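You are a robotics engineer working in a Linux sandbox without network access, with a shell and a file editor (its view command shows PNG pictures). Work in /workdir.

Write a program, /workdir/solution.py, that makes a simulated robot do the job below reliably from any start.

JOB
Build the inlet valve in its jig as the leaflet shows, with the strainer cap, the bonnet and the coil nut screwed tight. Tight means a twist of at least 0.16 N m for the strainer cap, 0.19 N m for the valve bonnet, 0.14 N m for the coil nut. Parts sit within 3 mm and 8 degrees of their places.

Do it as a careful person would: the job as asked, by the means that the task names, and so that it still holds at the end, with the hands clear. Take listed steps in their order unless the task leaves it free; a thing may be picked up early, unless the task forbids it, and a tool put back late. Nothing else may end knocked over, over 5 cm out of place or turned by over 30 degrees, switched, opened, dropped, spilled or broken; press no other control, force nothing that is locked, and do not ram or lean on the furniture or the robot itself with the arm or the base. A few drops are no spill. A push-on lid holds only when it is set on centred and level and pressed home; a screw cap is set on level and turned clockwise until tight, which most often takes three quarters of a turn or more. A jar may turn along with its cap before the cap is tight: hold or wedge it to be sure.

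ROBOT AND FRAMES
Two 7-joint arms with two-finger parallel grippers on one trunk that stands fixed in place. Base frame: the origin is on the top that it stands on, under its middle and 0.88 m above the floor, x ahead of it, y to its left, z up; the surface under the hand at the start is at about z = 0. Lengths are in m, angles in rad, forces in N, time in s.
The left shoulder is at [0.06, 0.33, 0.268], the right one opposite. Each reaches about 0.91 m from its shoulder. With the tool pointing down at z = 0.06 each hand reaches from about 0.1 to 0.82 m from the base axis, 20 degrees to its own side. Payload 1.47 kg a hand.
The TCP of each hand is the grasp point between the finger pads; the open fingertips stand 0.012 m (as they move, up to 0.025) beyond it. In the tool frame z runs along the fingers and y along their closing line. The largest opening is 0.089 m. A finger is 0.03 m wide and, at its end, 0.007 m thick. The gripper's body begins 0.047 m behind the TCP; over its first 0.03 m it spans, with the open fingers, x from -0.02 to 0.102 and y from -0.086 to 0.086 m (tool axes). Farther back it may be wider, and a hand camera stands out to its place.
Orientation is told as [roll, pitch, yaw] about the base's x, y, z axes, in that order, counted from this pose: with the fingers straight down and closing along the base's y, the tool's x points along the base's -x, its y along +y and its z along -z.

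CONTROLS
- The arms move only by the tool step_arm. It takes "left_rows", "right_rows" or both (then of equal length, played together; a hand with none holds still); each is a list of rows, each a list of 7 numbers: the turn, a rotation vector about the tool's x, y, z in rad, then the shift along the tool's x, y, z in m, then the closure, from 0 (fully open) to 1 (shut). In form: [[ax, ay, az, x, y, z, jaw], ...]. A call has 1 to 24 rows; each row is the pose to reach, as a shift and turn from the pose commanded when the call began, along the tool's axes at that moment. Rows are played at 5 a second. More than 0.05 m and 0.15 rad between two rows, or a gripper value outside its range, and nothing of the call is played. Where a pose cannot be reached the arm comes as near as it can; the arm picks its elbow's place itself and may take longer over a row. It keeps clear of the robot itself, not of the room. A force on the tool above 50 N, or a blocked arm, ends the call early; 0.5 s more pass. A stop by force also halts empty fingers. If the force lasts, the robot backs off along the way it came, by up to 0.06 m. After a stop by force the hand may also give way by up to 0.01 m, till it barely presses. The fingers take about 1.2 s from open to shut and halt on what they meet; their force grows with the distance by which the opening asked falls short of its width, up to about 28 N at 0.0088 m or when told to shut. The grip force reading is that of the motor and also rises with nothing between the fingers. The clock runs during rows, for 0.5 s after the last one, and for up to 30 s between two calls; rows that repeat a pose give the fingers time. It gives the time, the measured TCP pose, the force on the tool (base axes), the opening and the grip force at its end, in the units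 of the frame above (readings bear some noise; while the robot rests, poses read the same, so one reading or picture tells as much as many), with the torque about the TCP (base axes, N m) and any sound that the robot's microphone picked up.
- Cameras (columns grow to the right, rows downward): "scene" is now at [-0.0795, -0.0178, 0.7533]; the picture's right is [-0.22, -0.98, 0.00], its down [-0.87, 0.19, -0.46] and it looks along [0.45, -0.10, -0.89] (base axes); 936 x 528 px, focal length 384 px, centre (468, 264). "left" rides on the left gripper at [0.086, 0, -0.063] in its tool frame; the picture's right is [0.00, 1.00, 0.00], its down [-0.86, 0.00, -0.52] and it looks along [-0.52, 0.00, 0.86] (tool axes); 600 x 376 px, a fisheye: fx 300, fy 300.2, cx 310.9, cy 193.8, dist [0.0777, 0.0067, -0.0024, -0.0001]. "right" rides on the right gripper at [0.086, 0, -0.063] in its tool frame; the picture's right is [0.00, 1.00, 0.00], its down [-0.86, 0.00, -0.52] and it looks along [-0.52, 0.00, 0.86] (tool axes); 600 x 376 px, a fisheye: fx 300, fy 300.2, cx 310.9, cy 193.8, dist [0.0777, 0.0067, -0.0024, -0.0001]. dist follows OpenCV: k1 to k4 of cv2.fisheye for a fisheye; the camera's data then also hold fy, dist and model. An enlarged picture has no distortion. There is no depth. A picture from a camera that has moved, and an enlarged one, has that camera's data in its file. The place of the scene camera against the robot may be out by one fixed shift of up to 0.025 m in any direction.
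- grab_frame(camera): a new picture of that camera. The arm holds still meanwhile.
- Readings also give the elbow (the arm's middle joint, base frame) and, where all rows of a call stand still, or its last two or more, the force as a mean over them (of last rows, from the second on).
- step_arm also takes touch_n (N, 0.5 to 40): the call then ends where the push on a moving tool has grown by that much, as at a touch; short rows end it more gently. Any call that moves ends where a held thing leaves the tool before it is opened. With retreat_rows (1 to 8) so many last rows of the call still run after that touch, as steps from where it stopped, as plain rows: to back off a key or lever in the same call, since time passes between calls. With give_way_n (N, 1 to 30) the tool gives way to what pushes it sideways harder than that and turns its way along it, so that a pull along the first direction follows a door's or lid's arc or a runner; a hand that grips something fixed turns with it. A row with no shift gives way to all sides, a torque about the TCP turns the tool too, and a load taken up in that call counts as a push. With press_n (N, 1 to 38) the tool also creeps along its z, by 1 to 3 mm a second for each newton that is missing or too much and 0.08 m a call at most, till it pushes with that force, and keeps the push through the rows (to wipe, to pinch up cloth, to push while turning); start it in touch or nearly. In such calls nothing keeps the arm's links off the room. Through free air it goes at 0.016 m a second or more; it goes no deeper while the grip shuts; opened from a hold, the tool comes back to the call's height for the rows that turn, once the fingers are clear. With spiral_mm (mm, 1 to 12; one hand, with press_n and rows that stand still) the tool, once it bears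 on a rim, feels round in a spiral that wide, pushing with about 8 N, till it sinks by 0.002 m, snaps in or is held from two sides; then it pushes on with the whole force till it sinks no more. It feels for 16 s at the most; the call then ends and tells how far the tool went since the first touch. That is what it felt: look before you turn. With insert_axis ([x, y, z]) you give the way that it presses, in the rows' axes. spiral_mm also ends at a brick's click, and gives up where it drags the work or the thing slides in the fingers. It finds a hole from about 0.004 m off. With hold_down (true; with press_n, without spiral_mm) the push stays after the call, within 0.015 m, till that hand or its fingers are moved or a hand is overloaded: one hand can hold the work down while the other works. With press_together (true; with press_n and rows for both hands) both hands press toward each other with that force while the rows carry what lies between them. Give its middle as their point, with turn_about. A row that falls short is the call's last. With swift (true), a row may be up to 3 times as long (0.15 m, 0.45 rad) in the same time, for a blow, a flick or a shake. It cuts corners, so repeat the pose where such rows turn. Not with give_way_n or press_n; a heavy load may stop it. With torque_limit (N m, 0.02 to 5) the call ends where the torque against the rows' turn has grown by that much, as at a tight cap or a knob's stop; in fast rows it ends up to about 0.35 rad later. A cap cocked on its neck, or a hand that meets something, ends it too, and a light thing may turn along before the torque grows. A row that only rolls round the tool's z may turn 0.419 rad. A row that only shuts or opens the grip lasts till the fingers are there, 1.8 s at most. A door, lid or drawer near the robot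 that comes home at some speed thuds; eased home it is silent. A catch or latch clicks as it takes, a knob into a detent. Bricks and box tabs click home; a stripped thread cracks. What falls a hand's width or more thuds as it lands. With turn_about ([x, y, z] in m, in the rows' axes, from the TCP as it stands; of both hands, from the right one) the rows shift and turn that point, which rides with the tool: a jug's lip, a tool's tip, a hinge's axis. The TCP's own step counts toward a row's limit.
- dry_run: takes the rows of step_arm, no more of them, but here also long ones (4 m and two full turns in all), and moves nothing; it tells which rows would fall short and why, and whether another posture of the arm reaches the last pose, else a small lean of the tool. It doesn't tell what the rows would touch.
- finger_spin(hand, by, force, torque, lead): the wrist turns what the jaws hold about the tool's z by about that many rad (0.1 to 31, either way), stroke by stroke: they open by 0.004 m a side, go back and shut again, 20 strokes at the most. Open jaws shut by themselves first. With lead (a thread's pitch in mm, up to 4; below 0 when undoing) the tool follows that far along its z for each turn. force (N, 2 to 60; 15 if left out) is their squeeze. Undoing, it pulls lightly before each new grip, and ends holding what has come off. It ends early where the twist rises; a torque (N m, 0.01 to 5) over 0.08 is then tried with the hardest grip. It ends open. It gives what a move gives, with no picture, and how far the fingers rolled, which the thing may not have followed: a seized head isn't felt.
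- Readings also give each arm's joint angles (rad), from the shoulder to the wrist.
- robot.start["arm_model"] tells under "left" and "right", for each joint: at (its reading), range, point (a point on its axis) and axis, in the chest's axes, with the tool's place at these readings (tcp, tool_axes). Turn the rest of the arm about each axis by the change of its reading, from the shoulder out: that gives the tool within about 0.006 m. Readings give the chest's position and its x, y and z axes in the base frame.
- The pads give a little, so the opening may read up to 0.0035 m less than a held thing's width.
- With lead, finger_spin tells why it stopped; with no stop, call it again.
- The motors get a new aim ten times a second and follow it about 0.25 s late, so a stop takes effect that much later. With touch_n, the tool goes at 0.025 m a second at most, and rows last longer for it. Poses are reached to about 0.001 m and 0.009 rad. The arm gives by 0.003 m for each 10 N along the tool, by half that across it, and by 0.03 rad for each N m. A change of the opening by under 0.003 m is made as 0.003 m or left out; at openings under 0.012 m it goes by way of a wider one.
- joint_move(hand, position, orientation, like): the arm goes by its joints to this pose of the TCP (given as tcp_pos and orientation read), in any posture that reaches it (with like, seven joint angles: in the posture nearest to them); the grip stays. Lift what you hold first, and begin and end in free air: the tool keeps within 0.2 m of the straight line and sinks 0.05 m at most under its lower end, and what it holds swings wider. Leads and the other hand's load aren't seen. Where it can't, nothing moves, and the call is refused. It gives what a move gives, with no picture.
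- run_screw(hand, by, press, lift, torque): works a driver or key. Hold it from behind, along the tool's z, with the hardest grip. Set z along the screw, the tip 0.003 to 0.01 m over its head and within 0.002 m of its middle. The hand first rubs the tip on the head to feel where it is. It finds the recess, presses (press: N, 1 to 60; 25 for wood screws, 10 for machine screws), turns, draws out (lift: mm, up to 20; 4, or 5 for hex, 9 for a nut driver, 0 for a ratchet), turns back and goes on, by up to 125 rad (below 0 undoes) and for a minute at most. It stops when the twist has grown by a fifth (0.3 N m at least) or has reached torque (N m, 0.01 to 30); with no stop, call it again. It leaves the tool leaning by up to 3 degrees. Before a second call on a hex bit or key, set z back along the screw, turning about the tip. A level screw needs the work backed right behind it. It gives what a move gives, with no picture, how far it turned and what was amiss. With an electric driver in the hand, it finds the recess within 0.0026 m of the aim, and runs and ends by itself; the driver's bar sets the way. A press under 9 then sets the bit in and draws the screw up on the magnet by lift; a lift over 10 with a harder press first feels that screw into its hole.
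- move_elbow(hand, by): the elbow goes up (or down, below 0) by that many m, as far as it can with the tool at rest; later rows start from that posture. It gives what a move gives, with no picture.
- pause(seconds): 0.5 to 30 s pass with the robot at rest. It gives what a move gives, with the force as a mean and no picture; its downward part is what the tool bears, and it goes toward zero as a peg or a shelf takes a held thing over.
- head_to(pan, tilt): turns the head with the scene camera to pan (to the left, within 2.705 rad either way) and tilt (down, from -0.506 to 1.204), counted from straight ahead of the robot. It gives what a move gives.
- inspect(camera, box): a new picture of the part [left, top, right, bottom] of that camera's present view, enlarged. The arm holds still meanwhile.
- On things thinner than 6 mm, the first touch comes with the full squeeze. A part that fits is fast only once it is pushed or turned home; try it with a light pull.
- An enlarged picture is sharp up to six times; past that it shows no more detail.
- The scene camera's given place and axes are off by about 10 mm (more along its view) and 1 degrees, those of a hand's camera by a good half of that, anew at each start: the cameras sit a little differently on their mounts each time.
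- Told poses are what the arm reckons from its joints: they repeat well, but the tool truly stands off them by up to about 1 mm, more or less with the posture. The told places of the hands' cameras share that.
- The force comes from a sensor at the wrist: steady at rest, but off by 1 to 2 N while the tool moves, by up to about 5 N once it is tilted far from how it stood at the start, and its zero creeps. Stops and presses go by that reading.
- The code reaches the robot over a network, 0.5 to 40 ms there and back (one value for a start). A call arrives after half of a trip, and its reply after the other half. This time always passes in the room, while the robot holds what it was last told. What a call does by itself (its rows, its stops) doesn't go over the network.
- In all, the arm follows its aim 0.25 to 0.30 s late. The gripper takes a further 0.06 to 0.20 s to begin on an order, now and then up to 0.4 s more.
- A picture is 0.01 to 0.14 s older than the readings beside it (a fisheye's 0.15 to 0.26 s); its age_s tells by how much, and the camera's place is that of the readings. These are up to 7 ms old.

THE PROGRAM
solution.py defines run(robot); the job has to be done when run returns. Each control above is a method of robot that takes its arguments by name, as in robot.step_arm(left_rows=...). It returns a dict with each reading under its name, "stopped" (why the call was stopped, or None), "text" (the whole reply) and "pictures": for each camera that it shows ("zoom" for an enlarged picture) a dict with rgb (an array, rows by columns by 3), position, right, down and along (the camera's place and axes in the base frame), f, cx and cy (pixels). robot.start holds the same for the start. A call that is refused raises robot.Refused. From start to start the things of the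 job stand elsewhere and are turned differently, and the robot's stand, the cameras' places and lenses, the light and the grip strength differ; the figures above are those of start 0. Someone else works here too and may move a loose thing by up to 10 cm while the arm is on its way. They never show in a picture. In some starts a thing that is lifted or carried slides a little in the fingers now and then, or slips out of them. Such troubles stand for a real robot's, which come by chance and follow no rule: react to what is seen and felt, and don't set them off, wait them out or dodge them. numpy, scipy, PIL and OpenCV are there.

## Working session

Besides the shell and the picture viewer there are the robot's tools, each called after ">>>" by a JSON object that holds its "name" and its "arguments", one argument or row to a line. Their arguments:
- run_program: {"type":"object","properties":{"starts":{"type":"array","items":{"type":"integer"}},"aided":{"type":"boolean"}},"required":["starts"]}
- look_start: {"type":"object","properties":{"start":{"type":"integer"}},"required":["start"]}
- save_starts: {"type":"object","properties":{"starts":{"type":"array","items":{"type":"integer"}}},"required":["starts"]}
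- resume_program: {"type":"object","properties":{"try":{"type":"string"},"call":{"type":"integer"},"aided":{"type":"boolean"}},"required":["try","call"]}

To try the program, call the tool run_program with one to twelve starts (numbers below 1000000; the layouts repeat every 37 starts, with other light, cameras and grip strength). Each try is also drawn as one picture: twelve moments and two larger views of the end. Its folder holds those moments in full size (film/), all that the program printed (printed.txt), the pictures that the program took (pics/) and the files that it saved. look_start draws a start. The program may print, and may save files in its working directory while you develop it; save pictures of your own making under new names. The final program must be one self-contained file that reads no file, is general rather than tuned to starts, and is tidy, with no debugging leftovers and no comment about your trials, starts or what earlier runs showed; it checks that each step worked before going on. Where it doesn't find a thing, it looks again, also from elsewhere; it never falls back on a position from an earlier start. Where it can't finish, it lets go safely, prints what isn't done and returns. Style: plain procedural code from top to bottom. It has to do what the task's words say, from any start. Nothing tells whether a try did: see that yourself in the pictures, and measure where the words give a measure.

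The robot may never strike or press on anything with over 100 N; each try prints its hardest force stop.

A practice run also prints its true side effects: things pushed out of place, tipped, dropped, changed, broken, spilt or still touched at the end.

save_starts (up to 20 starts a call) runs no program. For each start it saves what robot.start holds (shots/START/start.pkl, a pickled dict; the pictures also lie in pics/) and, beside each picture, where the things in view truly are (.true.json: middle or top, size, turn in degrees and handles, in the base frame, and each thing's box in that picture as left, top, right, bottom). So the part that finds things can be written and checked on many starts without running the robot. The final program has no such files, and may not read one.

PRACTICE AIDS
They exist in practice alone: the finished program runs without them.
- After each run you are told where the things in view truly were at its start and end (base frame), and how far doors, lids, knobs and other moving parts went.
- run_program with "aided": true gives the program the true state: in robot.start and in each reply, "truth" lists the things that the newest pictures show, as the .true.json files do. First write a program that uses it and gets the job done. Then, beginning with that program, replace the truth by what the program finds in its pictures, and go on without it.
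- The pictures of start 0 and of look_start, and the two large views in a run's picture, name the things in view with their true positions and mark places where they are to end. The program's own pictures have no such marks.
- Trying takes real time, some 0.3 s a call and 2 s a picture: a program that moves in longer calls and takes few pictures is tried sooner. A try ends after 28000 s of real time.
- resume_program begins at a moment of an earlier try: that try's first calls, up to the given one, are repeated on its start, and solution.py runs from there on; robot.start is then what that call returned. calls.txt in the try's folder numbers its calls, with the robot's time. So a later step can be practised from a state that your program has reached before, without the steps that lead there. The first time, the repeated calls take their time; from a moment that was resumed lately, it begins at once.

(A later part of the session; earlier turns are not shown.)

```bash
cd /workdir && cat src/50_sight.py src/52_fit.py src/55_bench.py src/60_search.py
```

```text
# ---------------------------------------------------------------- pictures

CAMERA = frame([0.086, 0, -0.063], turn([0, -0.5411, 0]) @ turn(90 * DEG * UP))  # in tool axes


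def fisheye_pixels(lens, points):
    """Pixels of points, given in the axes of a hand camera."""
    off_axis = length(points[..., :2]) + 1e-9
    angle = np.arctan2(off_axis, points[..., 2])
    bent = angle * np.polyval(np.r_[lens["dist"][::-1], 1], angle ** 2)
    return points[..., :2] * (bent / off_axis)[..., None] * [lens["f"], lens["fy"]] + [lens["cx"], lens["cy"]]


def photograph(hand, target, radius):
    """An enlarged picture of the ball around a place, from a hand at rest."""
    lens = cell.robot.start["pictures"][hand]
    local = carry(inverse(tool(hand) @ cell.mount[hand]), target[None])[0]
    half = np.clip(lens["f"] * radius / length(local), 40, 180)
    middle = fisheye_pixels(lens, local).clip(half, np.array(lens["rgb"].shape[1::-1]) - 1 - half)
    box = np.r_[middle - half, middle + half].round().astype(int).tolist()
    picture = order("inspect", camera=hand, box=box)["pictures"]["zoom"]
    return SimpleNamespace(hand=hand, tool=tool(hand), rgb=picture["rgb"], focal=picture["f"],
                           centre=np.array([picture["cx"], picture["cy"]]), target=target, range=length(local),
                           screens=[])


def look_at(hand, target, radius, distance, side=UP, seen_from=()):
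    """A picture of a place from as near the given side and distance as there is room, unlike the views already had."""
    grid = np.meshgrid(COMPASS, [-0.3, 0, 0.27, 0.54, 0.8], distance + np.array([0, 0.02, 0.07]))
    yaws, pitches, distances = (values.ravel() for values in grid)
    poses = pointing_down((0, 0, 0), yaws, pitches)
    cameras = poses @ cell.mount[hand]
    sides = -cameras[:, :3, 2]
    poses = frame(target + distances[:, None] * sides - cameras[:, :3, 3]) @ poses
    costs = length(sides - unit(side)) + 0.3 * (pitches > 0.6) + 8 * (distances - distance)
    for earlier in seen_from:
        costs = costs + 3 * (0.7 - length(sides - unit(earlier - target))).clip(0)
    lines = target + sides[:, None] * np.geomspace(0.008, distance, 25)[:, None]
    solids = obstacles(hand)
    beside = gaps(dots(target[None]), solids)
    hidden = ((beside.clip(max=0.01) - gaps(dots(lines), solids)) * (beside > 0)).max(-1).clip(0)
    if go_to_best(hand, poses, costs + 100 * hidden) is None:
        return None
    if cell.closure[hand] > 0.01 and gaps(carry_balls(tool(hand), padded_hand(WIDEST)), solids).min() > 0:
        set_fingers(hand, WIDEST)
    else:
        order("pause", seconds=0.5)
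    return photograph(hand, target, radius)


def tones(rgb):
    """Logarithms of red/green, blue/green and brightness."""
    red, green, blue = np.moveaxis(np.log(np.float32(rgb) + 15), -1, 0)
    return np.stack([red - green, blue - green, green], -1)


def study(shot, pixel):
    """Maps of the edges and finishes in a picture, at so many metres a pixel."""
    side = min(round(len(shot.rgb) * shot.range / shot.focal / pixel), len(shot.rgb))
    scale = side / len(shot.rgb)
    rgb = cv2.resize(np.float32(shot.rgb), (side, side), interpolation=cv2.INTER_AREA)
    levels = cv2.GaussianBlur(np.log(rgb + 25), (0, 0), 0.7)
    across, down = cv2.Sobel(levels, -1, 1, 0, scale=1 / 8), cv2.Sobel(levels, -1, 0, 1, scale=1 / 8)
    tensor = np.dstack([across ** 2 - down ** 2, 2 * across * down, across ** 2 + down ** 2])
    tensor = tensor.reshape(side, side, 3, 3).sum(-1)
    grain = max(6 * np.median(tensor[..., 2]), 0.03 ** 2)
    soft = cv2.GaussianBlur(tensor, (0, 0), 0.7)
    colour = tones(rgb) - cell.wood[shot.hand]
    maps = [soft[..., 0] / (soft[..., 2] + grain), soft[..., 1] / (soft[..., 2] + grain)]
    maps += [1 / (1 + ((((colour - mean) / spread) ** 2).sum(-1) / 4) ** 2) for mean, spread in FINISHES.values()]
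    busy = cv2.GaussianBlur(soft[..., 2] / (soft[..., 2] + grain), (0, 0), 1.5)
    maps[2 + list(FINISHES).index("steel")] *= (2 * busy).clip(0, 1)  # plain grey is the bench
    return SimpleNamespace(pose=shot.tool @ cell.mount[shot.hand], screens=shot.screens, tensor=tensor,
                           focal=shot.focal * scale, centre=(shot.centre + 0.5) * scale - 0.5,
                           pixel=shot.range / shot.focal / scale, grain=grain, maps=np.float32(maps),
                           foreign=(length(colour[..., :2]) / 0.08 - 1).clip(0, 1))


def project(view, points):
    local = (points - view.pose[:3, 3]) @ view.pose[:3, :3]
    return view.centre + view.focal * local[..., :2] / local[..., 2:]


def rays(view, pixels):
    """Directions from the camera through pixels."""
    local = np.concatenate([(pixels - view.centre) / view.focal, np.ones(pixels.shape[:-1] + (1,))], -1)
    return unit(local @ view.pose[:3, :3].T)


def in_frame(view, pixels):
    return ((pixels > 1) & (pixels < len(view.tensor) - 2)).all(-1)


def sample(image, pixels):
    flat = np.float32(pixels).reshape(-1, 2)
    padded = np.r_[flat, np.zeros((-len(flat) % 1024, 2), np.float32)].reshape(-1, 1024, 2)
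    values = cv2.remap(image, padded, None, cv2.INTER_LINEAR).reshape(-1, *image.shape[2:])
    return values[:len(flat)].reshape(pixels.shape[:-1] + image.shape[2:])


def traced(view, points, ways):
    """Pixels of edge points, the normals there, and how far each piece of edge is foreshortened."""
    pixels = project(view, points)
    step = project(view, points + 0.1 * MM * ways) - pixels
    squarely = length(np.cross(ways, unit(points - view.pose[:3, 3])))
    return pixels, unit(step)[..., ::-1] * [-1, 1], squarely


def doubled(normals):
    """Cosine and sine of twice the normals' angle, which is how the edge maps tell directions."""
    return np.stack([normals[..., 0] ** 2 - normals[..., 1] ** 2, 2 * normals[..., 0] * normals[..., 1]], -1)


def nearest_edges(view, pixels, normals, gate):
    """How far along its normal each point is from a likely edge of its direction, and how clear that is."""
    steps = np.arange(-np.ceil(gate) - 2, np.ceil(gate) + 2.1)
    tensor = sample(view.tensor, pixels[..., None, :] + steps[:, None] * normals[..., None, :])
    aligned = (tensor[..., :2] * doubled(normals)[..., None, :]).sum(-1)
    power = np.log((aligned + tensor[..., 2]).clip(1e-9))
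    before, here, after = power[..., :-2], power[..., 1:-1], power[..., 2:]
    offsets = steps[1:-1] + (0.5 * (before - after) / np.minimum(before - 2 * here + after, -1e-6)).clip(-1, 1)
    clarity = (aligned / (tensor[..., 2] + view.grain))[..., 1:-1].clip(0) * ((here >= before) & (here > after))
    clarity = clarity * np.exp(-(offsets / gate) ** 2)
    best = clarity.argmax(-1)[..., None]
    return np.take_along_axis(offsets, best, -1)[..., 0], np.take_along_axis(clarity, best, -1)[..., 0]


# ---------------------------------------------------------------- fitting outlines

COLOUR_WEIGHT = 0.4  # against edges
FIXED = 1e-6  # the leeway of what is known


def match_maps(part, poses, view, reach):
    """How well each pose matches a view when its picture is shifted by so many pixels at most."""
    points, ways, seen = outline(part, poses, view)
    pixels, normals, squarely = traced(view, points, ways)
    edges = doubled(normals) * shares(seen * squarely)[..., None]
    skin, facing = surface(part, poses, view)
    layers = np.r_[np.repeat([0, 1], points.shape[1]), 2 + part.skin[:, 5].astype(int)]
    pixels = np.concatenate([pixels, pixels, project(view, skin)], 1)
    weights = np.float32(np.c_[edges[..., 0], edges[..., 1], COLOUR_WEIGHT * shares(facing)] * in_frame(view, pixels))
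    padded = np.pad(view.maps, ((0, 0), (reach, reach), (reach, reach)))
    windows = np.lib.stride_tricks.sliding_window_view(padded, (2 * reach + 1, 2 * reach + 1), (1, 2))
    return np.array([np.tensordot(weight[used], windows[layers[used], spots[used, 1], spots[used, 0]], 1)
                     for spots, weight, used in zip(pixels.round().astype(int), weights, weights != 0)])


def slide(part, poses, views, reach):
    """Each pose slid over the bench, by so many pixels at most, to where it matches the views best."""
    steps = np.arange(-reach, reach + 1) * views[0].pixel
    shifts = np.stack(np.meshgrid(steps, steps, 0), -1).reshape(-1, 3)
    shifts = shifts[length(shifts[:, :2]) <= steps[-1]]
    middle, matches = poses[:, :3, 3].mean(0), 0
    for view in views:
        moves = (project(view, middle + shifts) - project(view, middle)).round().astype(int)
        most = np.abs(moves).max()
        matches = matches + match_maps(part, poses, view, most)[:, moves[:, 1] + most, moves[:, 0] + most]
    return frame(shifts[matches.argmax(1)]) @ poses, matches.max(1) / len(views)


def shares(weights):
    return weights / (weights.sum(-1, keepdims=True) + 1e-9)


def refine(part, poses, views, leeway, gates=(2.5, 2, 1.5, 1.5), anchors=None):
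    """Poses drawn to the edges in the views; leeway is how freely they shift and turn from their anchors."""
    anchors = poses if anchors is None else anchors
    for gate in gates:
        places, axes = poses[:, :3, 3], poses[:, :3, :3]
        back = np.c_[anchors[:, :3, 3] - places, turn_vector(anchors[:, :3, :3] @ np.swapaxes(axes, 1, 2))]
        normal, pull = np.diag(1 / leeway ** 2), back / leeway ** 2
        for view in views:
            points, ways, seen = outline(part, poses, view)
            pixels, normals, squarely = traced(view, points, ways)
            offsets, clarity = nearest_edges(view, pixels, normals, gate)
            planes = np.concatenate([view.focal * normals, ((view.centre - pixels) * normals).sum(-1)[..., None]], -1)
            planes = planes @ view.pose[:3, :3].T / ((points - view.pose[:3, 3]) @ view.pose[:3, 2:3])
            slopes = np.concatenate([planes, np.cross(points - places[:, None], planes)], -1)
            weighted = np.swapaxes(slopes * (clarity * seen * squarely * in_frame(view, pixels))[..., None], 1, 2)
            normal, pull = normal + weighted @ slopes, pull + (weighted @ offsets[..., None])[..., 0]
        step = np.linalg.solve(normal, pull[..., None])[..., 0]
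        poses = frame(places + step[:, :3], turn(step[:, 3:]) @ axes)
    return poses


def likeness(part, poses, view):
    """For each pose, the share of its edges and the share of its colours that the view bears out."""
    points, ways, seen = outline(part, poses, view)
    pixels, normals, squarely = traced(view, points, ways)
    clarity = nearest_edges(view, pixels, normals, 1.5)[1]
    skin, facing = surface(part, poses, view)
    spots = project(view, skin)
    columns, rows = np.moveaxis(spots.round().astype(int).clip(0, len(view.tensor) - 1), -1, 0)
    colours = view.maps[2 + part.skin[:, 5].astype(int), rows, columns]
    return ((clarity * shares(seen * squarely) * in_frame(view, pixels)).sum(-1),
            (colours * shares(facing) * in_frame(view, spots)).sum(-1))


def leeway(shift, swing):
    return np.r_[np.broadcast_to(shift, 3), np.broadcast_to(swing, 3)]


# ---------------------------------------------------------------- finding the bench and the cameras' mounts

VALVE = frame([-0.035, 0.006, 0.0295])  # midway between the middles of the ports, from the board's middle
CALIBRATION_VIEWS = [(31, 180, 0.3), (31, 90, 0.17), (0, 0, 0.2), (31, 0, 0.18), (48, -45, 0.26), (31, -90, 0.17)]
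PORTS = {"large port": frame([0, -0.034, 0]), "small port": frame([0, 0.034, 0])}


def fit_sheet(thing, shot, place, slack):
    """The pose on the bench of the board or the leaflet, looked for around a place, and how well it fits."""
    poses = np.concatenate([frame(place + lift * UP) @ spin(np.arange(-30, 31, 2) * DEG) for lift in (-slack, 0, slack)])
    poses, matches = slide(thing, poses, [study(shot, 4 * MM)], 48)
    poses = poses[np.argsort(-matches)[:6]]
    for pixel in (4 * MM, 2 * MM):
        view = study(shot, pixel)
        poses = refine(thing, poses, [view], leeway([0.02, 0.02, 0.7 * slack], [FIXED, FIXED, 0.1]))
    edges, colours = likeness(thing, poses, view)
    best = (edges + colours).argmax()
    return raised(poses[best], -poses[best, 2, 3]), edges[best]


def find_sheet(name, thing, place, distance, side):
    """Looks for the board or the leaflet, if need be from several places; gives its pose and the picture."""
    for aside in (0, -0.1, 0.1, -0.2, 0.2):
        target = place + [0, aside, 0]
        shot = look_at("left", target, 0.75 * distance, distance, side)
        if shot:
            pose, fit = fit_sheet(thing, shot, target, 15 * MM)
            if fit > 0.6:
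                return pose, shot
    raise Trouble(f"the {name} isn't in sight")


def fit_mount(hand, shots):
    """Works out where a hand's camera sits, and where the valve is, from pictures of the empty ports."""
    def ports(guess):
        return cell.board @ VALVE @ frame([*guess[6:8], 0]) @ spin(guess[8]) @ np.array(list(PORTS.values()))

    def necks(poses):
        return carry(poses, PARTS["large port"].half * UP[None])[:, 0]

    def misses(guess):
        for shot, view in zip(shots, views):
            view.pose = shot.tool @ CAMERA @ nudge(guess[:6])
        errors = [project(view, necks(ports(guess))) - pixels for view, pixels in zip(views, sightings)]
        return np.ravel(errors) * pixel / MM

    guess = np.zeros(9)
    for pixel, reaches, depths in ((1.2 * MM, (32, 8), np.arange(-24, 25, 8)), (0.6 * MM, (7, 7), [-3, 0, 3]),
                                   (0.3 * MM, (3, 3), [0]), (0.3 * MM, (2, 2), [0])):
        cell.mount[hand] = CAMERA @ nudge(guess[:6])
        views, sightings = [study(shot, pixel) for shot in shots], []
        for view in views:
            found, drift = [], np.zeros(3)
            for name, pose, reach in zip(PORTS, ports(guess), reaches):
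                poses = frame(drift + np.outer(depths, view.pose[:3, 2]) * MM) @ pose
                poses, matches = slide(PARTS[name], poses, [view], reach)
                found.append(refine(PARTS[name], poses[[matches.argmax()]], [view], leeway(5 * pixel, 0.5 * DEG))[0])
                drift = found[-1][:3, 3] - pose[:3, 3]
            sightings.append(project(view, necks(np.array(found))))
        guess = least_squares(misses, guess, x_scale=MM, loss="soft_l1", f_scale=0.5 * pixel / MM).x
    cell.mount[hand] = CAMERA @ nudge(guess[:6])
    cell.poses.update(zip(PORTS, ports(guess)))
    return misses(guess).std() * MM


def calibrate(hand):
    """Measures a hand's camera against the valve, from all round."""
    take_turn(hand)
    target = carry(cell.board @ VALVE, PARTS["large port"].half * UP[None])[0]
    for swing in (0, 45, -30):
        shots = [look_at(hand, target, 0.075, distance, polar(np.sin(lean * DEG), (heading + swing) * DEG, np.cos(lean * DEG)))
                 for lean, heading, distance in CALIBRATION_VIEWS]
        shots = [shot for shot in shots if shot]
        if len(shots) > 4:
            cell.wood[hand] = np.median([tones(shot.rgb[::8, ::8]) for shot in shots], (0, 1, 2))
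            if fit_mount(hand, shots) < 0.6 * MM:
                return
        cell.mount[hand] = CAMERA
    raise Trouble(f"the {hand} camera doesn't make out the valve's ports")


def find_bench():
    """Finds the board, the leaflet and the valve, and where the hand cameras sit."""
    cell.board, overview = find_sheet("kit board", BOARD, np.array([0.3, -0.1, BOARD_TOP]), 0.55, UP)
    park("left")
    ease_away("right")
    take_turn("left")
    cell.leaflet, behind = find_sheet("leaflet", LEAFLET, cell.board[:3, 3] + [0.21, 0, 0], 0.48, UP - [0.4, 0, 0])
    calibrate("left")
    cell.board = fit_sheet(BOARD, overview, cell.board[:3, 3] + BOARD_TOP * UP, 1 * MM)[0]
    cell.leaflet = fit_sheet(LEAFLET, behind, cell.leaflet[:3, 3], 1 * MM)[0]
    calibrate("right")


# ---------------------------------------------------------------- finding the parts

TILES = [(-0.095, -0.175, 0), (0.095, -0.175, 0), (0.095, 0, 0), (0.095, 0.175, 0), (-0.095, 0.175, 0), (-0.095, 0, 0)]
BOARD_LABEL = (-0.136, -0.123, -0.06, 0.06, 0, 0.012)
PLAINEST_FIRST = ("coil nut", "valve diaphragm", "valve bonnet", "solenoid coil", "strainer cap", "mesh strainer",
                  "valve plunger", "plunger spring")


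def ring_of_axes(tilts, step):
    """Directions at the given tilts, about a step apart."""
    return np.array([polar(np.sin(lean), yaw, np.cos(lean)) for lean in tilts
                     for yaw in np.linspace(0, 2 * np.pi, int(2 * np.pi * np.sin(lean) / step) + 1, endpoint=False)])


def ground(places):
    """The height of the board or the bench at places."""
    local = carry(inverse(cell.board), np.reshape(places, (-1, 3))).reshape(np.shape(places))
    return BOARD_TOP * (np.abs(local[..., :2]) < BOARD_HALF).all(-1)


def depth_below(part, poses):
    """How far the lowest point of a part is below its middle."""
    lean = tilt(poses)[..., None]
    return (part.corners[:, 0] * np.sin(lean) - part.corners[:, 1] * np.cos(lean)).max(-1)


def scored(part, poses, views):
    """How well the views bear out each pose."""
    return np.mean([likeness(part, poses, view) for view in views], 0).T @ [1, COLOUR_WEIGHT]


def turned_to_marks(part, pose, views):
    """The pose turned about its axis, and if need be over, to where the part's marks are seen."""
    marks = SimpleNamespace(**{**vars(part), "edges": part.edges[-part.marks:], "flanks": part.flanks[:0]})
    poses = pose @ frame(axes=turn([[0, 0, 0], [np.pi, 0, 0]]))[:, None] @ spin(np.arange(0, 360, 3) * DEG)
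    poses = poses.reshape(-1, 4, 4)
    return poses[(scored(marks, poses, views) + 0.05 * poses[:, 2, 2]).argmax()]


def unlikely(part, poses, support):
    """A penalty for poses that reach into the valve, the board or the bench, or that lack their support."""
    balls = carry_balls(poses, part_balls(part))
    room = gaps(balls, [span_block(cell.board, span) for span in FLOORS])
    misfit = {"floor": np.abs(room.min(-1)), "edge": np.abs(room).sum(-1), "jig": -room.min(-1)}[support]
    buried = sum(within(PARTS[name], carry(inverse(cell.poses[name]), balls[..., :3])).mean(-1) for name in cell.fitted)
    return 0.05 * (support != "floor") + 0.05 * (misfit / MM - 1.5).clip(0, 6) + 2 * buried


def fit_loose(part, shots, place, reach):
    """Poses in which a part may rest or lean near a place, fitted to pictures, and their scores; the best first."""
    coarse, middling, fine = ([study(shot, pixel) for shot in shots]
                              for pixel in (part.pixel, part.size / 30, part.size / 50))
    floors = np.unique(ground(place + polar(part.size + reach / 2, COMPASS, 0)))
    kinds = [(ring_of_axes([lean], 10 * DEG), floor, "floor") for lean in np.r_[0, part.rests] for floor in floors]
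    askew = ring_of_axes(np.arange(15, 170, 15) * DEG, 15 * DEG)
    if len(floors) > 1:
        kinds.append((askew, 0, "edge"))
    if gaps(dots(place[None]), valve_solids()).min() < part.size + 5 * MM:
        kinds += [(askew, floor, "jig") for floor in np.arange(BOARD_TOP, 0.056, 6 * MM)]
    found, scores, sightline = [], [], coarse[0].pose[:3, 3] - place
    for axes, floor, support in kinds:
        if support == "jig" and max(scores) > 0.85:
            break
        freedom = leeway([5 * MM, 5 * MM, FIXED], [FIXED, FIXED, 5 * DEG]) if support == "floor" else leeway(2 * MM, 5 * DEG)
        poses = along(place * [1, 1, 0], axes)
        poses = raised(poses, floor + depth_below(part, poses))
        if support == "jig":
            poses[:, :2, 3] += np.outer(poses[:, 2, 3] - place[2], sightline[:2] / sightline[2])
        poses, matches = slide(part, poses, coarse, int(reach / coarse[0].pixel))
        poses = poses[np.argsort(-matches)[:8]]
        poses = np.r_[refine(part, poses, coarse, freedom), slide(part, poses, middling, 6)[0]]
        if part.marks:
            poses = turned_to_marks(part, poses[scored(part, poses, middling).argmax()], middling)[None]
        for views in (middling, fine):
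            poses = refine(part, poses, views, freedom)
        found += list(poses)
        scores += list(scored(part, poses, fine) - unlikely(part, poses, support))
    ranks = np.argsort(scores)[::-1]
    return np.array(found)[ranks], np.array(scores)[ranks]


def valve_solids():
    """The jig and the valve, as far as it is built."""
    solids = [solid for name in cell.fitted for solid in part_solids(name, cell.poses[name])]
    return solids + [span_block(cell.board, span) for span in JIG]


def clutter(name):
    """What stands on the board and the bench besides a part and the valve."""
    solids = room_solids()[len(FLOORS + JIG):] + [rod(-UP, UP, 0.06)] + column_solids("left") + column_solids("right")
    others = [other for other in cell.poses if other != name and other not in cell.fitted]
    return solids + [solid for other in others for solid in part_solids(other, cell.poses[other])]


def likely_places(part, shot, solids):
    """Places in a picture that have a part's colours and edges of all directions, and how much so."""
    view = study(shot, max(part.radius / 12, 0.6 * MM))
    eye, side = view.pose[:3, 3], len(view.tensor)

    def places(pixels, height):
        ways = rays(view, pixels)
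        return eye + ways * (height - eye[2]) / ways[..., 2:]

    grid = places(np.stack(np.meshgrid(*[(np.arange(80) + 0.5) * side / 80] * 2), -1), BOARD_TOP)[..., None, :]
    lines = dots(grid + unit(eye - grid) * np.r_[0, np.geomspace(0.008, 0.25, 10)][:, None])
    weight = np.where(gaps(lines, [span_block(cell.board, BOARD_LABEL)])[..., 0] > 2 * MM, 1, 0.4)
    weight = cv2.resize(np.float32(weight * (gaps(lines, solids).min(-1) > 3 * MM)), (side, side))
    for finger in carry(shot.tool, finger_balls(WIDEST)[:, :3] * [1.2, 1, 1]).reshape(2, -1, 3):
        hull = cv2.convexHull(np.int32(project(view, finger)))
        cv2.polylines(cv2.fillConvexPoly(weight, hull, 0), [hull], True, 0, side // 30)
    colour = view.maps[2 + np.unique(part.skin[:, 5]).astype(int)].max(0) * view.foreign
    layers = np.dstack([*view.maps[:2], np.hypot(*view.maps[:2]), colour]) * weight[..., None]
    blur = cv2.GaussianBlur(layers, (0, 0), 0.7 * part.radius / view.pixel, borderType=cv2.BORDER_CONSTANT)
    interest = (blur[..., 2] - 0.7 * np.hypot(blur[..., 0], blur[..., 1])) * blur[..., 3]
    pixels = np.argwhere((interest == cv2.dilate(interest, np.ones((25, 25)))) & (interest > 0.02))
    return zip(interest[tuple(pixels.T)], places(pixels[:, ::-1], BOARD_TOP + 0.5 * part.size))


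def spot(part, tiles, solids):
    """Places beside the solids where pictures seem to show a part: clear cases as they come, then doubtful ones."""
    suspects, doubtful = [], []
    for _, place in sorted((row for tile in tiles for row in likely_places(part, tile, solids)), key=lambda row: -row[0]):
        if len(suspects) < 9 and all(length(place - other) > 1.2 * part.size for other in suspects):
            suspects.append(place)
            tile = min(tiles, key=lambda tile: length(tile.target - place))
            poses, scores = fit_loose(part, [tile], place, 0.8 * part.size + 5 * MM)
            if scores[0] > 0.75:
                yield poses[0, :3, 3]
            elif scores[0] > 0.45:
                doubtful.append((scores[0], poses[0, :3, 3]))
    yield from [place for _, place in sorted(doubtful, key=lambda row: -row[0])[:4]]


def survey(sweep):
    """Pictures that cover the board and the bench around it; each sweep is from another side."""
    side = UP + polar(0.4 * (sweep > 0), 2.1 * sweep, 0)
    places = carry(cell.board, np.array(TILES) * (1 + 0.1 * sweep))
    tiles = [look_at(cell.hand, place, 0.135, 0.36, side) for place in places]
    return [tile for tile in tiles if tile]


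def look_round(place, radius, count):
    """Close pictures of a place from different sides, one at a time."""
    eyes = []
    for _ in range(count):
        for hand in (cell.hand, other_hand(cell.hand))[:1 if eyes else 2]:
            take_turn(hand)
            aside = (tool(hand) @ cell.mount[hand])[:3, 3] - place
            shot = look_at(hand, place, radius, 0.17, polar(0.5, np.arctan2(aside[1], aside[0]), 0.86), eyes)
            if shot:
                eyes.append((shot.tool @ cell.mount[hand])[:3, 3])
                yield shot
                break


def measure(name, place):
    """Measures how a part lies near a place; tells whether it is there."""
    part, shots, scores = PARTS[name], [], [0]
    cell.poses.pop(name, None)
    for shot in look_round(place, 1.5 * part.size + 0.015, 3):
        shots.append(shot)
        poses, scores = fit_loose(part, shots, place, 0.6 * part.size + 0.01)
        if scores[0] < 0.55:
            break
    if scores[0] > 0.68:
        cell.poses[name] = poses[0]
    return name in cell.poses


def find(name, tiles=None):
    """Finds a loose part: where it was last seen, or else anywhere on the bench or the valve."""
    if name in cell.poses and measure(name, cell.poses[name][:3, 3]):
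        return
    for sweep in range(4):
        tiles = tiles if tiles and not sweep else survey(sweep)
        for solids in (clutter(name) + valve_solids(), clutter(name)):
            if any(measure(name, place) for place in spot(PARTS[name], tiles, solids)):
                return
    raise Trouble(f"the {name} isn't in sight")
```

```bash
cd /workdir && cat src/70_handling.py
```

```text
# ---------------------------------------------------------------- taking parts and setting them down

HOVER = 0.075  # height over a grasp from which a hand comes down
STRAIGHT_UP = 15 * MM  # the part of that way which is vertical
SLACK = 9 * MM  # by how much the fingers stand wider than a part before and after they hold it
SPOTS = [(x, y, BOARD_TOP) for x in np.arange(-0.105, 0.11, 0.035) for y in np.arange(-0.12, 0.19, 0.04)
         if x > 0.02 or y > 0.11 or (x < -0.1 and y > 0.03)]  # where either hand reaches straight down


def above(poses, height):
    """Tool poses on the way up from the given ones.

    The way is straight up at first; then it leans towards the wrist, and out from under what overhangs the bench.
    """
    if height <= STRAIGHT_UP:
        return raised(poses, height)
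    overhangs = [span_block(cell.board, span) for span in FURNITURE if 0.02 < span[4] < 0.1]
    room = gaps(dots(poses[..., None, None, :3, 3] + 0.05 * UP + np.eye(3, k=-1)[:, None] * MM), overhangs).min(-1)
    way = UP - poses[..., :3, 2]
    lean = way[..., :2] / way[..., 2:] + (room[..., 1:] - room[..., :1]) / MM * (1 - room[..., :1] / 0.05).clip(0, 1)
    return frame(np.insert(lean * (height - STRAIGHT_UP), 2, height, -1)) @ poses


def finger_room(poses, width, solids, own=()):
    """The least room for the fingers on their way down past a part's own solids to each pose, and as they shut."""
    room = gaps(carry_balls(poses, finger_balls(width)), solids).min(-1)
    for height in (0, 6 * MM, 14 * MM, 25 * MM, 40 * MM):
        wide = carry_balls(above(poses[room > 0], height), finger_balls(width + SLACK))
        room[room > 0] = np.minimum(room[room > 0], gaps(wide, [*solids, *own]).min(-1))
    return room


def nearby(solids, places, reach):
    """Those of the solids that are within reach of any of the places."""
    return solids[gaps(dots(np.reshape(places, (-1, 3))), solids) < reach]


def arm_room(hand, poses, width, solids, styles=STYLES[:1]):
    """The least room for the hand and the arm on the way down to each pose, and the posture to come down from.

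    The room is -1 where a pose is out of reach.
    """
    room, starts = gaps(carry_balls(poses, hand_balls(width + SLACK)), solids).min(-1), np.zeros((len(poses), 7))
    kept = np.flatnonzero(room > 0)
    if len(kept):
        hovers, reached = postures(hand, above(poses[kept], HOVER), styles[:, None])
        angles, rooms = hovers, arm_gaps(hand, hovers, solids, padded_hand(width + SLACK)).min(-1) - 5 * MM
        for height in (HOVER / 2, 0):
            angles, there = solve(hand, above(poses[kept], height), angles)
            rooms = np.minimum(rooms, arm_gaps(hand, angles, solids, hand_balls(width + SLACK)).min(-1))
            reached &= there & (np.abs(angles[..., 6]) < 2.9)
        rooms[~reached] = -1
        best = (shortfall(rooms, 2 * MM, 15 * MM) + contortion(hovers)).argmin(0), np.arange(len(kept))
        room[kept], starts[kept] = rooms[best], hovers[best]
    return room, starts


def contortion(angles):
    """A cost for postures in which the upper arm or the forearm is twisted."""
    return 0.08 * (angles[..., 2] ** 2 + angles[..., 4] ** 2)


def shortfall(room, least, ample):
    """A cost that grows from nothing at ample room to 1 at the least, below which it is endless."""
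    return np.where(room > least, ((ample - room) / (ample - least)).clip(0) ** 2, np.inf)


def bites(name):
    """Lines along which level jaws may shut on a part: the width, the tool's yaws and the line that the pads get.

    They run across its stretches; a part that lies flat may also be taken by its ends, if only to be moved.
    """
    part, pose = PARTS[name], cell.poses[name]
    yaws = COMPASS if np.sin(tilt(pose)) < 0.05 else np.arctan2(pose[1, 2], pose[0, 2]) + np.array([0, np.pi])
    for radius, low, high in part.grips[part.grips[:, 0] > 5 * MM]:
        yield 2 * radius, yaws, np.outer(np.arange(low + MM / 2, high, MM), UP)
    if abs(tilt(pose) - 90 * DEG) < 5 * DEG:
        for skew in np.arange(30, 180, 30) * DEG:
            width = 2 * (part.radius * abs(np.cos(skew)) + part.half * np.sin(skew))
            yield width, yaws + skew, np.zeros((8 if np.sin(skew) > 0.9 else 4, 3))


def holds(name, width, yaws, line):
    """Tool poses at which the pads cover some of a line through a part, and how much of it."""
    part, pose, tip, span = PARTS[name], cell.poses[name], fingertip(width), np.ptp(line[:, 2]) / 2
    pitches, step = np.arange(-45, 71, 15 if len(yaws) > 2 else 5) * DEG, 2 * MM + 0.04 * part.size
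    tools = pointing_down(carry(pose, line).mean(0), *np.meshgrid(yaws, pitches)).reshape(-1, 1, 4, 4)
    steps = np.meshgrid(np.arange(-0.016 - span, 0.016 + span, step), 0, np.arange(-span, 0.02 + span, step) - tip)
    tools = (tools @ frame(np.stack(steps, -1).reshape(-1, 3))).reshape(-1, 4, 4)
    lowest = carry(tools, finger_balls(width)[[0, 8], :3])[..., 2].min(-1)
    sunk = pose[2, 3] - depth_below(part, pose) + 1.9 * MM - lowest
    tools = raised(tools, sunk.clip(0))[sunk < step]
    x, _, z = np.moveaxis(carry(inverse(tools) @ pose, line), -1, 0)
    overlap = ((np.abs(x) < 13.5 * MM) & (z < tip - 1 * MM) & (z > tip - 0.03)).sum(-1) * MM
    return tools[overlap > 3.5 * MM], overlap[overlap > 3.5 * MM]


def endwise(held):
    """Whether poses in the hand are those of a part that is held by its ends."""
    return np.abs(held[..., 1, 2]) > 0.3


def grasps(name):
    """Ways to take a part as it lies, with room for the fingers: tool poses, widths and costs."""
    pose, found = cell.poses[name], []
    near = nearby(obstacles(cell.hand, [name]), pose[:3, 3], 0.09)
    for width, yaws, line in bites(name):
        tools, overlap = holds(name, width, yaws, line)
        costs = shortfall(finger_room(tools, width, near, part_solids(name, pose)), 0.4 * MM, 3.5 * MM)
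        costs = costs + shortfall(overlap, 3 * MM, 14 * MM) + 10 * length((inverse(tools) @ pose)[:, :3, 3])
        found.append((tools, np.full(len(costs), width), costs + 0.3 * np.arccos(-tools[:, 2, 2].clip(-1))))
    tools, widths, costs = (np.concatenate(column) for column in zip(*found))
    return tools[costs < np.inf], widths[costs < np.inf], costs[costs < np.inf]


def settings(name, held, widths, leans):
    """For each way of holding a part, the best tool pose that sets it down at one of the tilts, and its cost.

    The poses are those over the origin of a level floor. Where the hand has too little room, a part is let go a
    little over the floor or, if it has a broad foot, a little askew.
    """
    part = PARTS[name]
    upright = np.where(endwise(held), 90 * DEG, np.arctan2(held[:, 0, 2], -held[:, 2, 2]))
    askew = 0.55 * np.arctan2(part.grips[part.grips[:, 1].argmin(), 0], part.half)
    options = [(lean * side, 0) for lean in leans for side in (-1, 1)]
    options += [(share * askew, 2 * share ** 2) for share in np.linspace(-1, 1, 7) if 0 in leans and askew > 13 * DEG]
    pitches = (upright + np.array(options)[:, :1] + np.pi) % (2 * np.pi) - np.pi
    tools = pointing_down((0, 0, 0), 0, pitches)
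    tools = frame(depth_below(part, tools @ held)[..., None] * UP - (tools @ held)[..., :3, 3]) @ tools
    fingers, body = np.zeros((2, *pitches.shape))
    for width in np.unique(widths):
        for room, balls in ((fingers, finger_balls(width)[[0, 8]]), (body, hand_balls(width + SLACK))):
            room[:, widths == width] = (tools[:, widths == width, 2] @ np.c_[balls[:, :3], np.ones(len(balls))].T
                                        - balls[:, 3]).min(-1)
    fall = (1 * MM - np.minimum(fingers, body)).clip(0)
    costs = 0.3 * np.abs(pitches) + np.array(options)[:, 1:] + (fall / (2.5 * MM)) ** 2
    costs += shortfall(fingers + fall, 0.9 * MM, 4 * MM) + shortfall(body + fall, 0.9 * MM, 15 * MM)
    costs[(fall > 8 * MM) | (endwise(held) & (np.abs(pitches) > 0.1))] = np.inf
    return raised(tools, fall)[costs.argmin(0), np.arange(len(held))], costs.min(0)


def places_for(hand, name, setting, held, width):
    """Tool poses that set a part down on free spots of the board, and their costs."""
    solids = obstacles(hand, [name])
    tools = (frame(carry(cell.board, np.array(SPOTS)))[:, None] @ spin(COMPASS) @ setting).reshape(-1, 4, 4)
    near = nearby(solids[2:], tools[::len(COMPASS), :3, 3], 0.1)
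    costs = shortfall(gaps(carry_balls(tools @ held, part_balls(PARTS[name])[::3]), near).min(-1), 12 * MM, 35 * MM)
    tools, costs = tools[costs < np.inf], costs[costs < np.inf]
    costs = costs + shortfall(finger_room(tools, width, near), 4 * MM, 12 * MM)
    costs = costs + shortfall(arm_room(hand, tools, width, solids[2:])[0], 5 * MM, 30 * MM)
    return tools[costs < np.inf], costs[costs < np.inf]


def mistrust(hand, tools):
    """A cost for grasps that are like one that has failed."""
    return sum(2.0 * (length((tools - failed.grasp)[:, :3].swapaxes(1, 2)) @ [1, 0, 1, 10] < 0.45)
               for failed in cell.failed if failed.hand == hand)


def moves(name, leans):
    """Ways to take a part and set it down on the board at one of the tilts; the best first."""
    pose, picks, found = cell.poses[name], [], []
    tools, widths, costs = grasps(name)
    if not len(tools):
        return []
    held = inverse(tools) @ pose
    setting, setting_costs = settings(name, held, widths, leans)
    costs = costs + setting_costs
    ranks = costs.argsort()[:np.isfinite(costs).sum()]
    kinds = np.c_[tools[ranks, :3, 2], tools[ranks, :3, 0], widths[ranks]].round(2) + 0.0
    ranks = ranks[np.unique(kinds, axis=0, return_index=True)[1]]
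    for hand in HANDS:
        for width in np.unique(widths[ranks]):
            alike = ranks[widths[ranks] == width]
            room, starts = arm_room(hand, tools[alike], width, obstacles(hand, [name]), STYLES)
            totals = costs[alike] + shortfall(room, 2 * MM, 15 * MM) + contortion(starts) + mistrust(hand, tools[alike])
            picks += [(totals[row] + 0.1 * (hand != cell.hand), hand, alike[row], starts[row])
                      for row in np.flatnonzero(totals < np.inf)]
    for total, hand, best, start in sorted(picks, key=lambda row: row[0])[:16]:
        if not found or total + 0.3 < min(move.cost for move in found):
            places, place_costs = places_for(hand, name, setting[best], held[best], widths[best])
            rests = places @ held[best]
            rests[:, 2, 3] = BOARD_TOP + depth_below(PARTS[name], rests)
            found += [SimpleNamespace(name=name, hand=hand, grasp=tools[best], width=widths[best], posture=start,
                                      leans=leans, rest=rest,
                                      cost=total + cost + length(rest[:3, 3] - pose[:3, 3]))
                      for rest, cost in zip(rests, place_costs)]
    return sorted(found, key=lambda move: move.cost)


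def sight(name, shot, reach=8 * MM):
    """Corrects where a part stands by one picture; tells whether the picture bears it out."""
    part, poses = PARTS[name], cell.poses[name][None]
    shot.screens = [(PARTS[other], cell.poses[other]) for other in cell.fitted if other != name]
    poses = np.r_[poses, slide(part, poses, [study(shot, part.pixel)], int(reach / part.pixel))[0]]
    for pixel in (part.size / 30, part.size / 60):
        views = [study(shot, pixel)]
        poses = np.concatenate([slide(part, pose[None], views, 4)[0] for pose in poses])
    poses = refine(part, poses, views, leeway([3 * MM, 3 * MM, FIXED], [FIXED, FIXED, 2 * DEG]))
    scores = scored(part, poses, views)
    if scores.max() > 0.6:
        cell.poses[name] = poses[scores.argmax()]
    return scores.max() > 0.6


def glance(hand, name):
    """Looks at a part from where the hand is; tells whether it is about where it was."""
    order("pause", seconds=0.5)
    return sight(name, photograph(hand, cell.poses[name][:3, 3], 1.5 * PARTS[name].size + 0.015))


def fit_held(shot, held):
    """The poses between the fingers that suit a picture best, if the part has stayed and if it has moved; and scores.

    The pads let a part slide and swing only along them; one picture tells little about the distance from the camera.
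    """
    part, place, axes = PARTS[held.name], held.pose[:3, 3], held.pose[:3, :3]
    stayed = frame(place + np.outer(np.arange(-3, 4) * MM, unit(place - cell.mount[held.hand][:3, 3])), axes)
    swings, slides = (grid.reshape(-1, 1) for grid in np.meshgrid(np.arange(-32, 33, 4) * DEG, np.arange(-14, 15) * MM))
    moved = frame(place + slides * UP, turn(swings * [0, 1, 0]) @ axes)
    middling, fine = [study(shot, part.size / 30)], [study(shot, part.size / 60)]
    moved = moved[np.argsort(-scored(part, moved, middling))[:8]]
    for views in (middling, fine):
        stayed = refine(part, stayed, views, leeway([0.1 * MM, FIXED, 0.1 * MM], [FIXED, 0.2 * DEG, FIXED]), (1.5,))
        moved = refine(part, moved, views, leeway([1 * MM, FIXED, 2 * MM], [FIXED, 5 * DEG, FIXED]))
    scores = [scored(part, poses, fine) for poses in (stayed, moved)]
    return stayed[scores[0].argmax()], moved[scores[1].argmax()], scores[0].max(), scores[1].max()


def squashing(hand, share):
    """The tool pose for a picture in tool axes, in which a soft part looks squashed to a share of its width."""
    mount, scale = cell.mount[hand], np.array([1, share, 1])
    return frame(mount[:3, 3] / scale, scale[:, None] * mount[:3, :3]) @ inverse(mount)


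def has_slid():
    """Looks at the part in the hand; tells whether it has moved there, and then takes note of how it sits."""
    held = cell.held
    if not holding():
        raise Trouble(f"the {held.name} has slipped out of the fingers")
    if endwise(held.pose):
        return False
    shot = photograph(held.hand, (tool(held.hand) @ held.pose)[:3, 3], PARTS[held.name].size + 0.015)
    shot.tool = squashing(held.hand, min((opening(held.hand) + 0.5 * MM) / held.width, 1))
    stayed, moved, stayed_score, moved_score = fit_held(shot, held)
    if moved_score < stayed_score + 0.12:
        return False
    place, pads = held.pose[:3, 3], frame((fingertip(held.width) - 5 * MM) * UP)
    swung = pads @ frame(axes=moved[:3, :3] @ held.pose[:3, :3].T) @ inverse(pads) @ held.pose
    across = np.cross(place - cell.mount[held.hand][:3, 3], [0, 1, 0])
    held.pose = raised(swung, (place + (moved - stayed - swung)[:3, 3]) @ across / across[2])
    return True


def holding():
    return cell.held is not None and opening(cell.held.hand) > 0.35 * cell.held.width


def rise(hand):
    """Takes a hand up from where it holds or held a part; gives the reason if it was stopped."""
    heights = (4 * MM, 9 * MM, STRAIGHT_UP, 0.025, 0.04, 0.055, HOVER, HOVER)
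    return play(hand, np.array([above(cell.aim[hand], height) for height in heights]))


def grip(move):
    """Comes down on a part and shuts the fingers on it."""
    name, hand, width, held = move.name, move.hand, move.width, inverse(move.grasp) @ cell.poses[move.name]
    take_turn(hand)
    set_fingers(hand, width + SLACK)
    cell.failed.append(move)
    if not travel(hand, above(move.grasp, HOVER), move.posture):
        raise Trouble(f"the {hand} arm finds no clear way to the {name}")
    if not glance(hand, name):
        raise Trouble(f"the {name} isn't where it was")
    grasp = cell.poses[name] @ inverse(held)
    stopped = glide(hand, above(grasp, STRAIGHT_UP), 5 * MM, touch_n=5) or glide(hand, grasp, 3 * MM, touch_n=5)
    if length(tool(hand)[:3, 3] - grasp[:3, 3]) > 2.5 * MM:
        raise Trouble(f"the fingers don't get down to the {name}")
    if stopped:
        glide(hand, raised(tool(hand), 1 * MM))
    held = inverse(tool(hand)) @ cell.poses[name]
    held[1, 3] = 0
    set_fingers(hand, 0)
    if endwise(held):
        width = max(opening(hand), 10 * MM)  # it may have turned as the jaws shut
    if not 0.45 * width < opening(hand) < width + 2 * MM:
        raise Trouble(f"the fingers didn't shut on the {name}")
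    cell.held = SimpleNamespace(hand=hand, name=name, pose=held, width=width)
    del cell.poses[name]


def pick(move):
    """Takes a part and lifts it."""
    grip(move)
    if rise(move.hand) or not holding():
        raise Trouble(f"the {move.name} didn't come up with the hand")
    cell.failed.pop()


def lower(hand, goal, beyond=4 * MM):
    """Lowers what a hand holds to a pose and on until it touches; gives how far above the pose it stopped."""
    if not glide(hand, raised(goal, 6 * MM), 2 * MM, touch_n=4):
        glide(hand, raised(goal, -beyond), 1 * MM, touch_n=3)
    return tool(hand)[2, 3] - goal[2, 3]


def release():
    """Opens the fingers and lifts the hand clear."""
    held, cell.held = cell.held, None
    cell.poses[held.name] = tool(held.hand) @ held.pose
    set_fingers(held.hand, held.width + SLACK)
    rise(held.hand)


def set_down(leans, near):
    """Sets the part in the hand down on the board at one of the tilts, as nearly in a given pose as there is room."""
    held, taken = cell.held, []
    for _ in range(6):
        setting, cost = settings(held.name, held.pose[None], np.array([held.width]), leans)
        if cost[0] == np.inf:
            setting = settings(held.name, held.pose[None], np.array([held.width]), np.arange(0, 181, 10) * DEG)[0]
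        places, costs = places_for(held.hand, held.name, setting[0], held.pose, held.width)
        rests = places @ held.pose
        costs = costs + length((rests - near)[:, :3].swapaxes(1, 2)) @ [0.3, 0, 5, 10]
        costs = costs + sum(100 * (length(rests[:, :3, 3] - spot) < 0.06) for spot in taken)
        best = go_to_best(held.hand, above(places, HOVER), costs) if len(places) else None
        if best is None:
            break
        order("pause", seconds=0.5)
        if has_slid():
            continue
        if glide(held.hand, above(places[best], STRAIGHT_UP), 5 * MM, touch_n=5) or lower(held.hand, places[best]) > 8 * MM:
            taken.append(rests[best, :3, 3])
            rise(held.hand)
            continue
        release()
        return
    raise Trouble(f"there is no room to set the {held.name} down")
```

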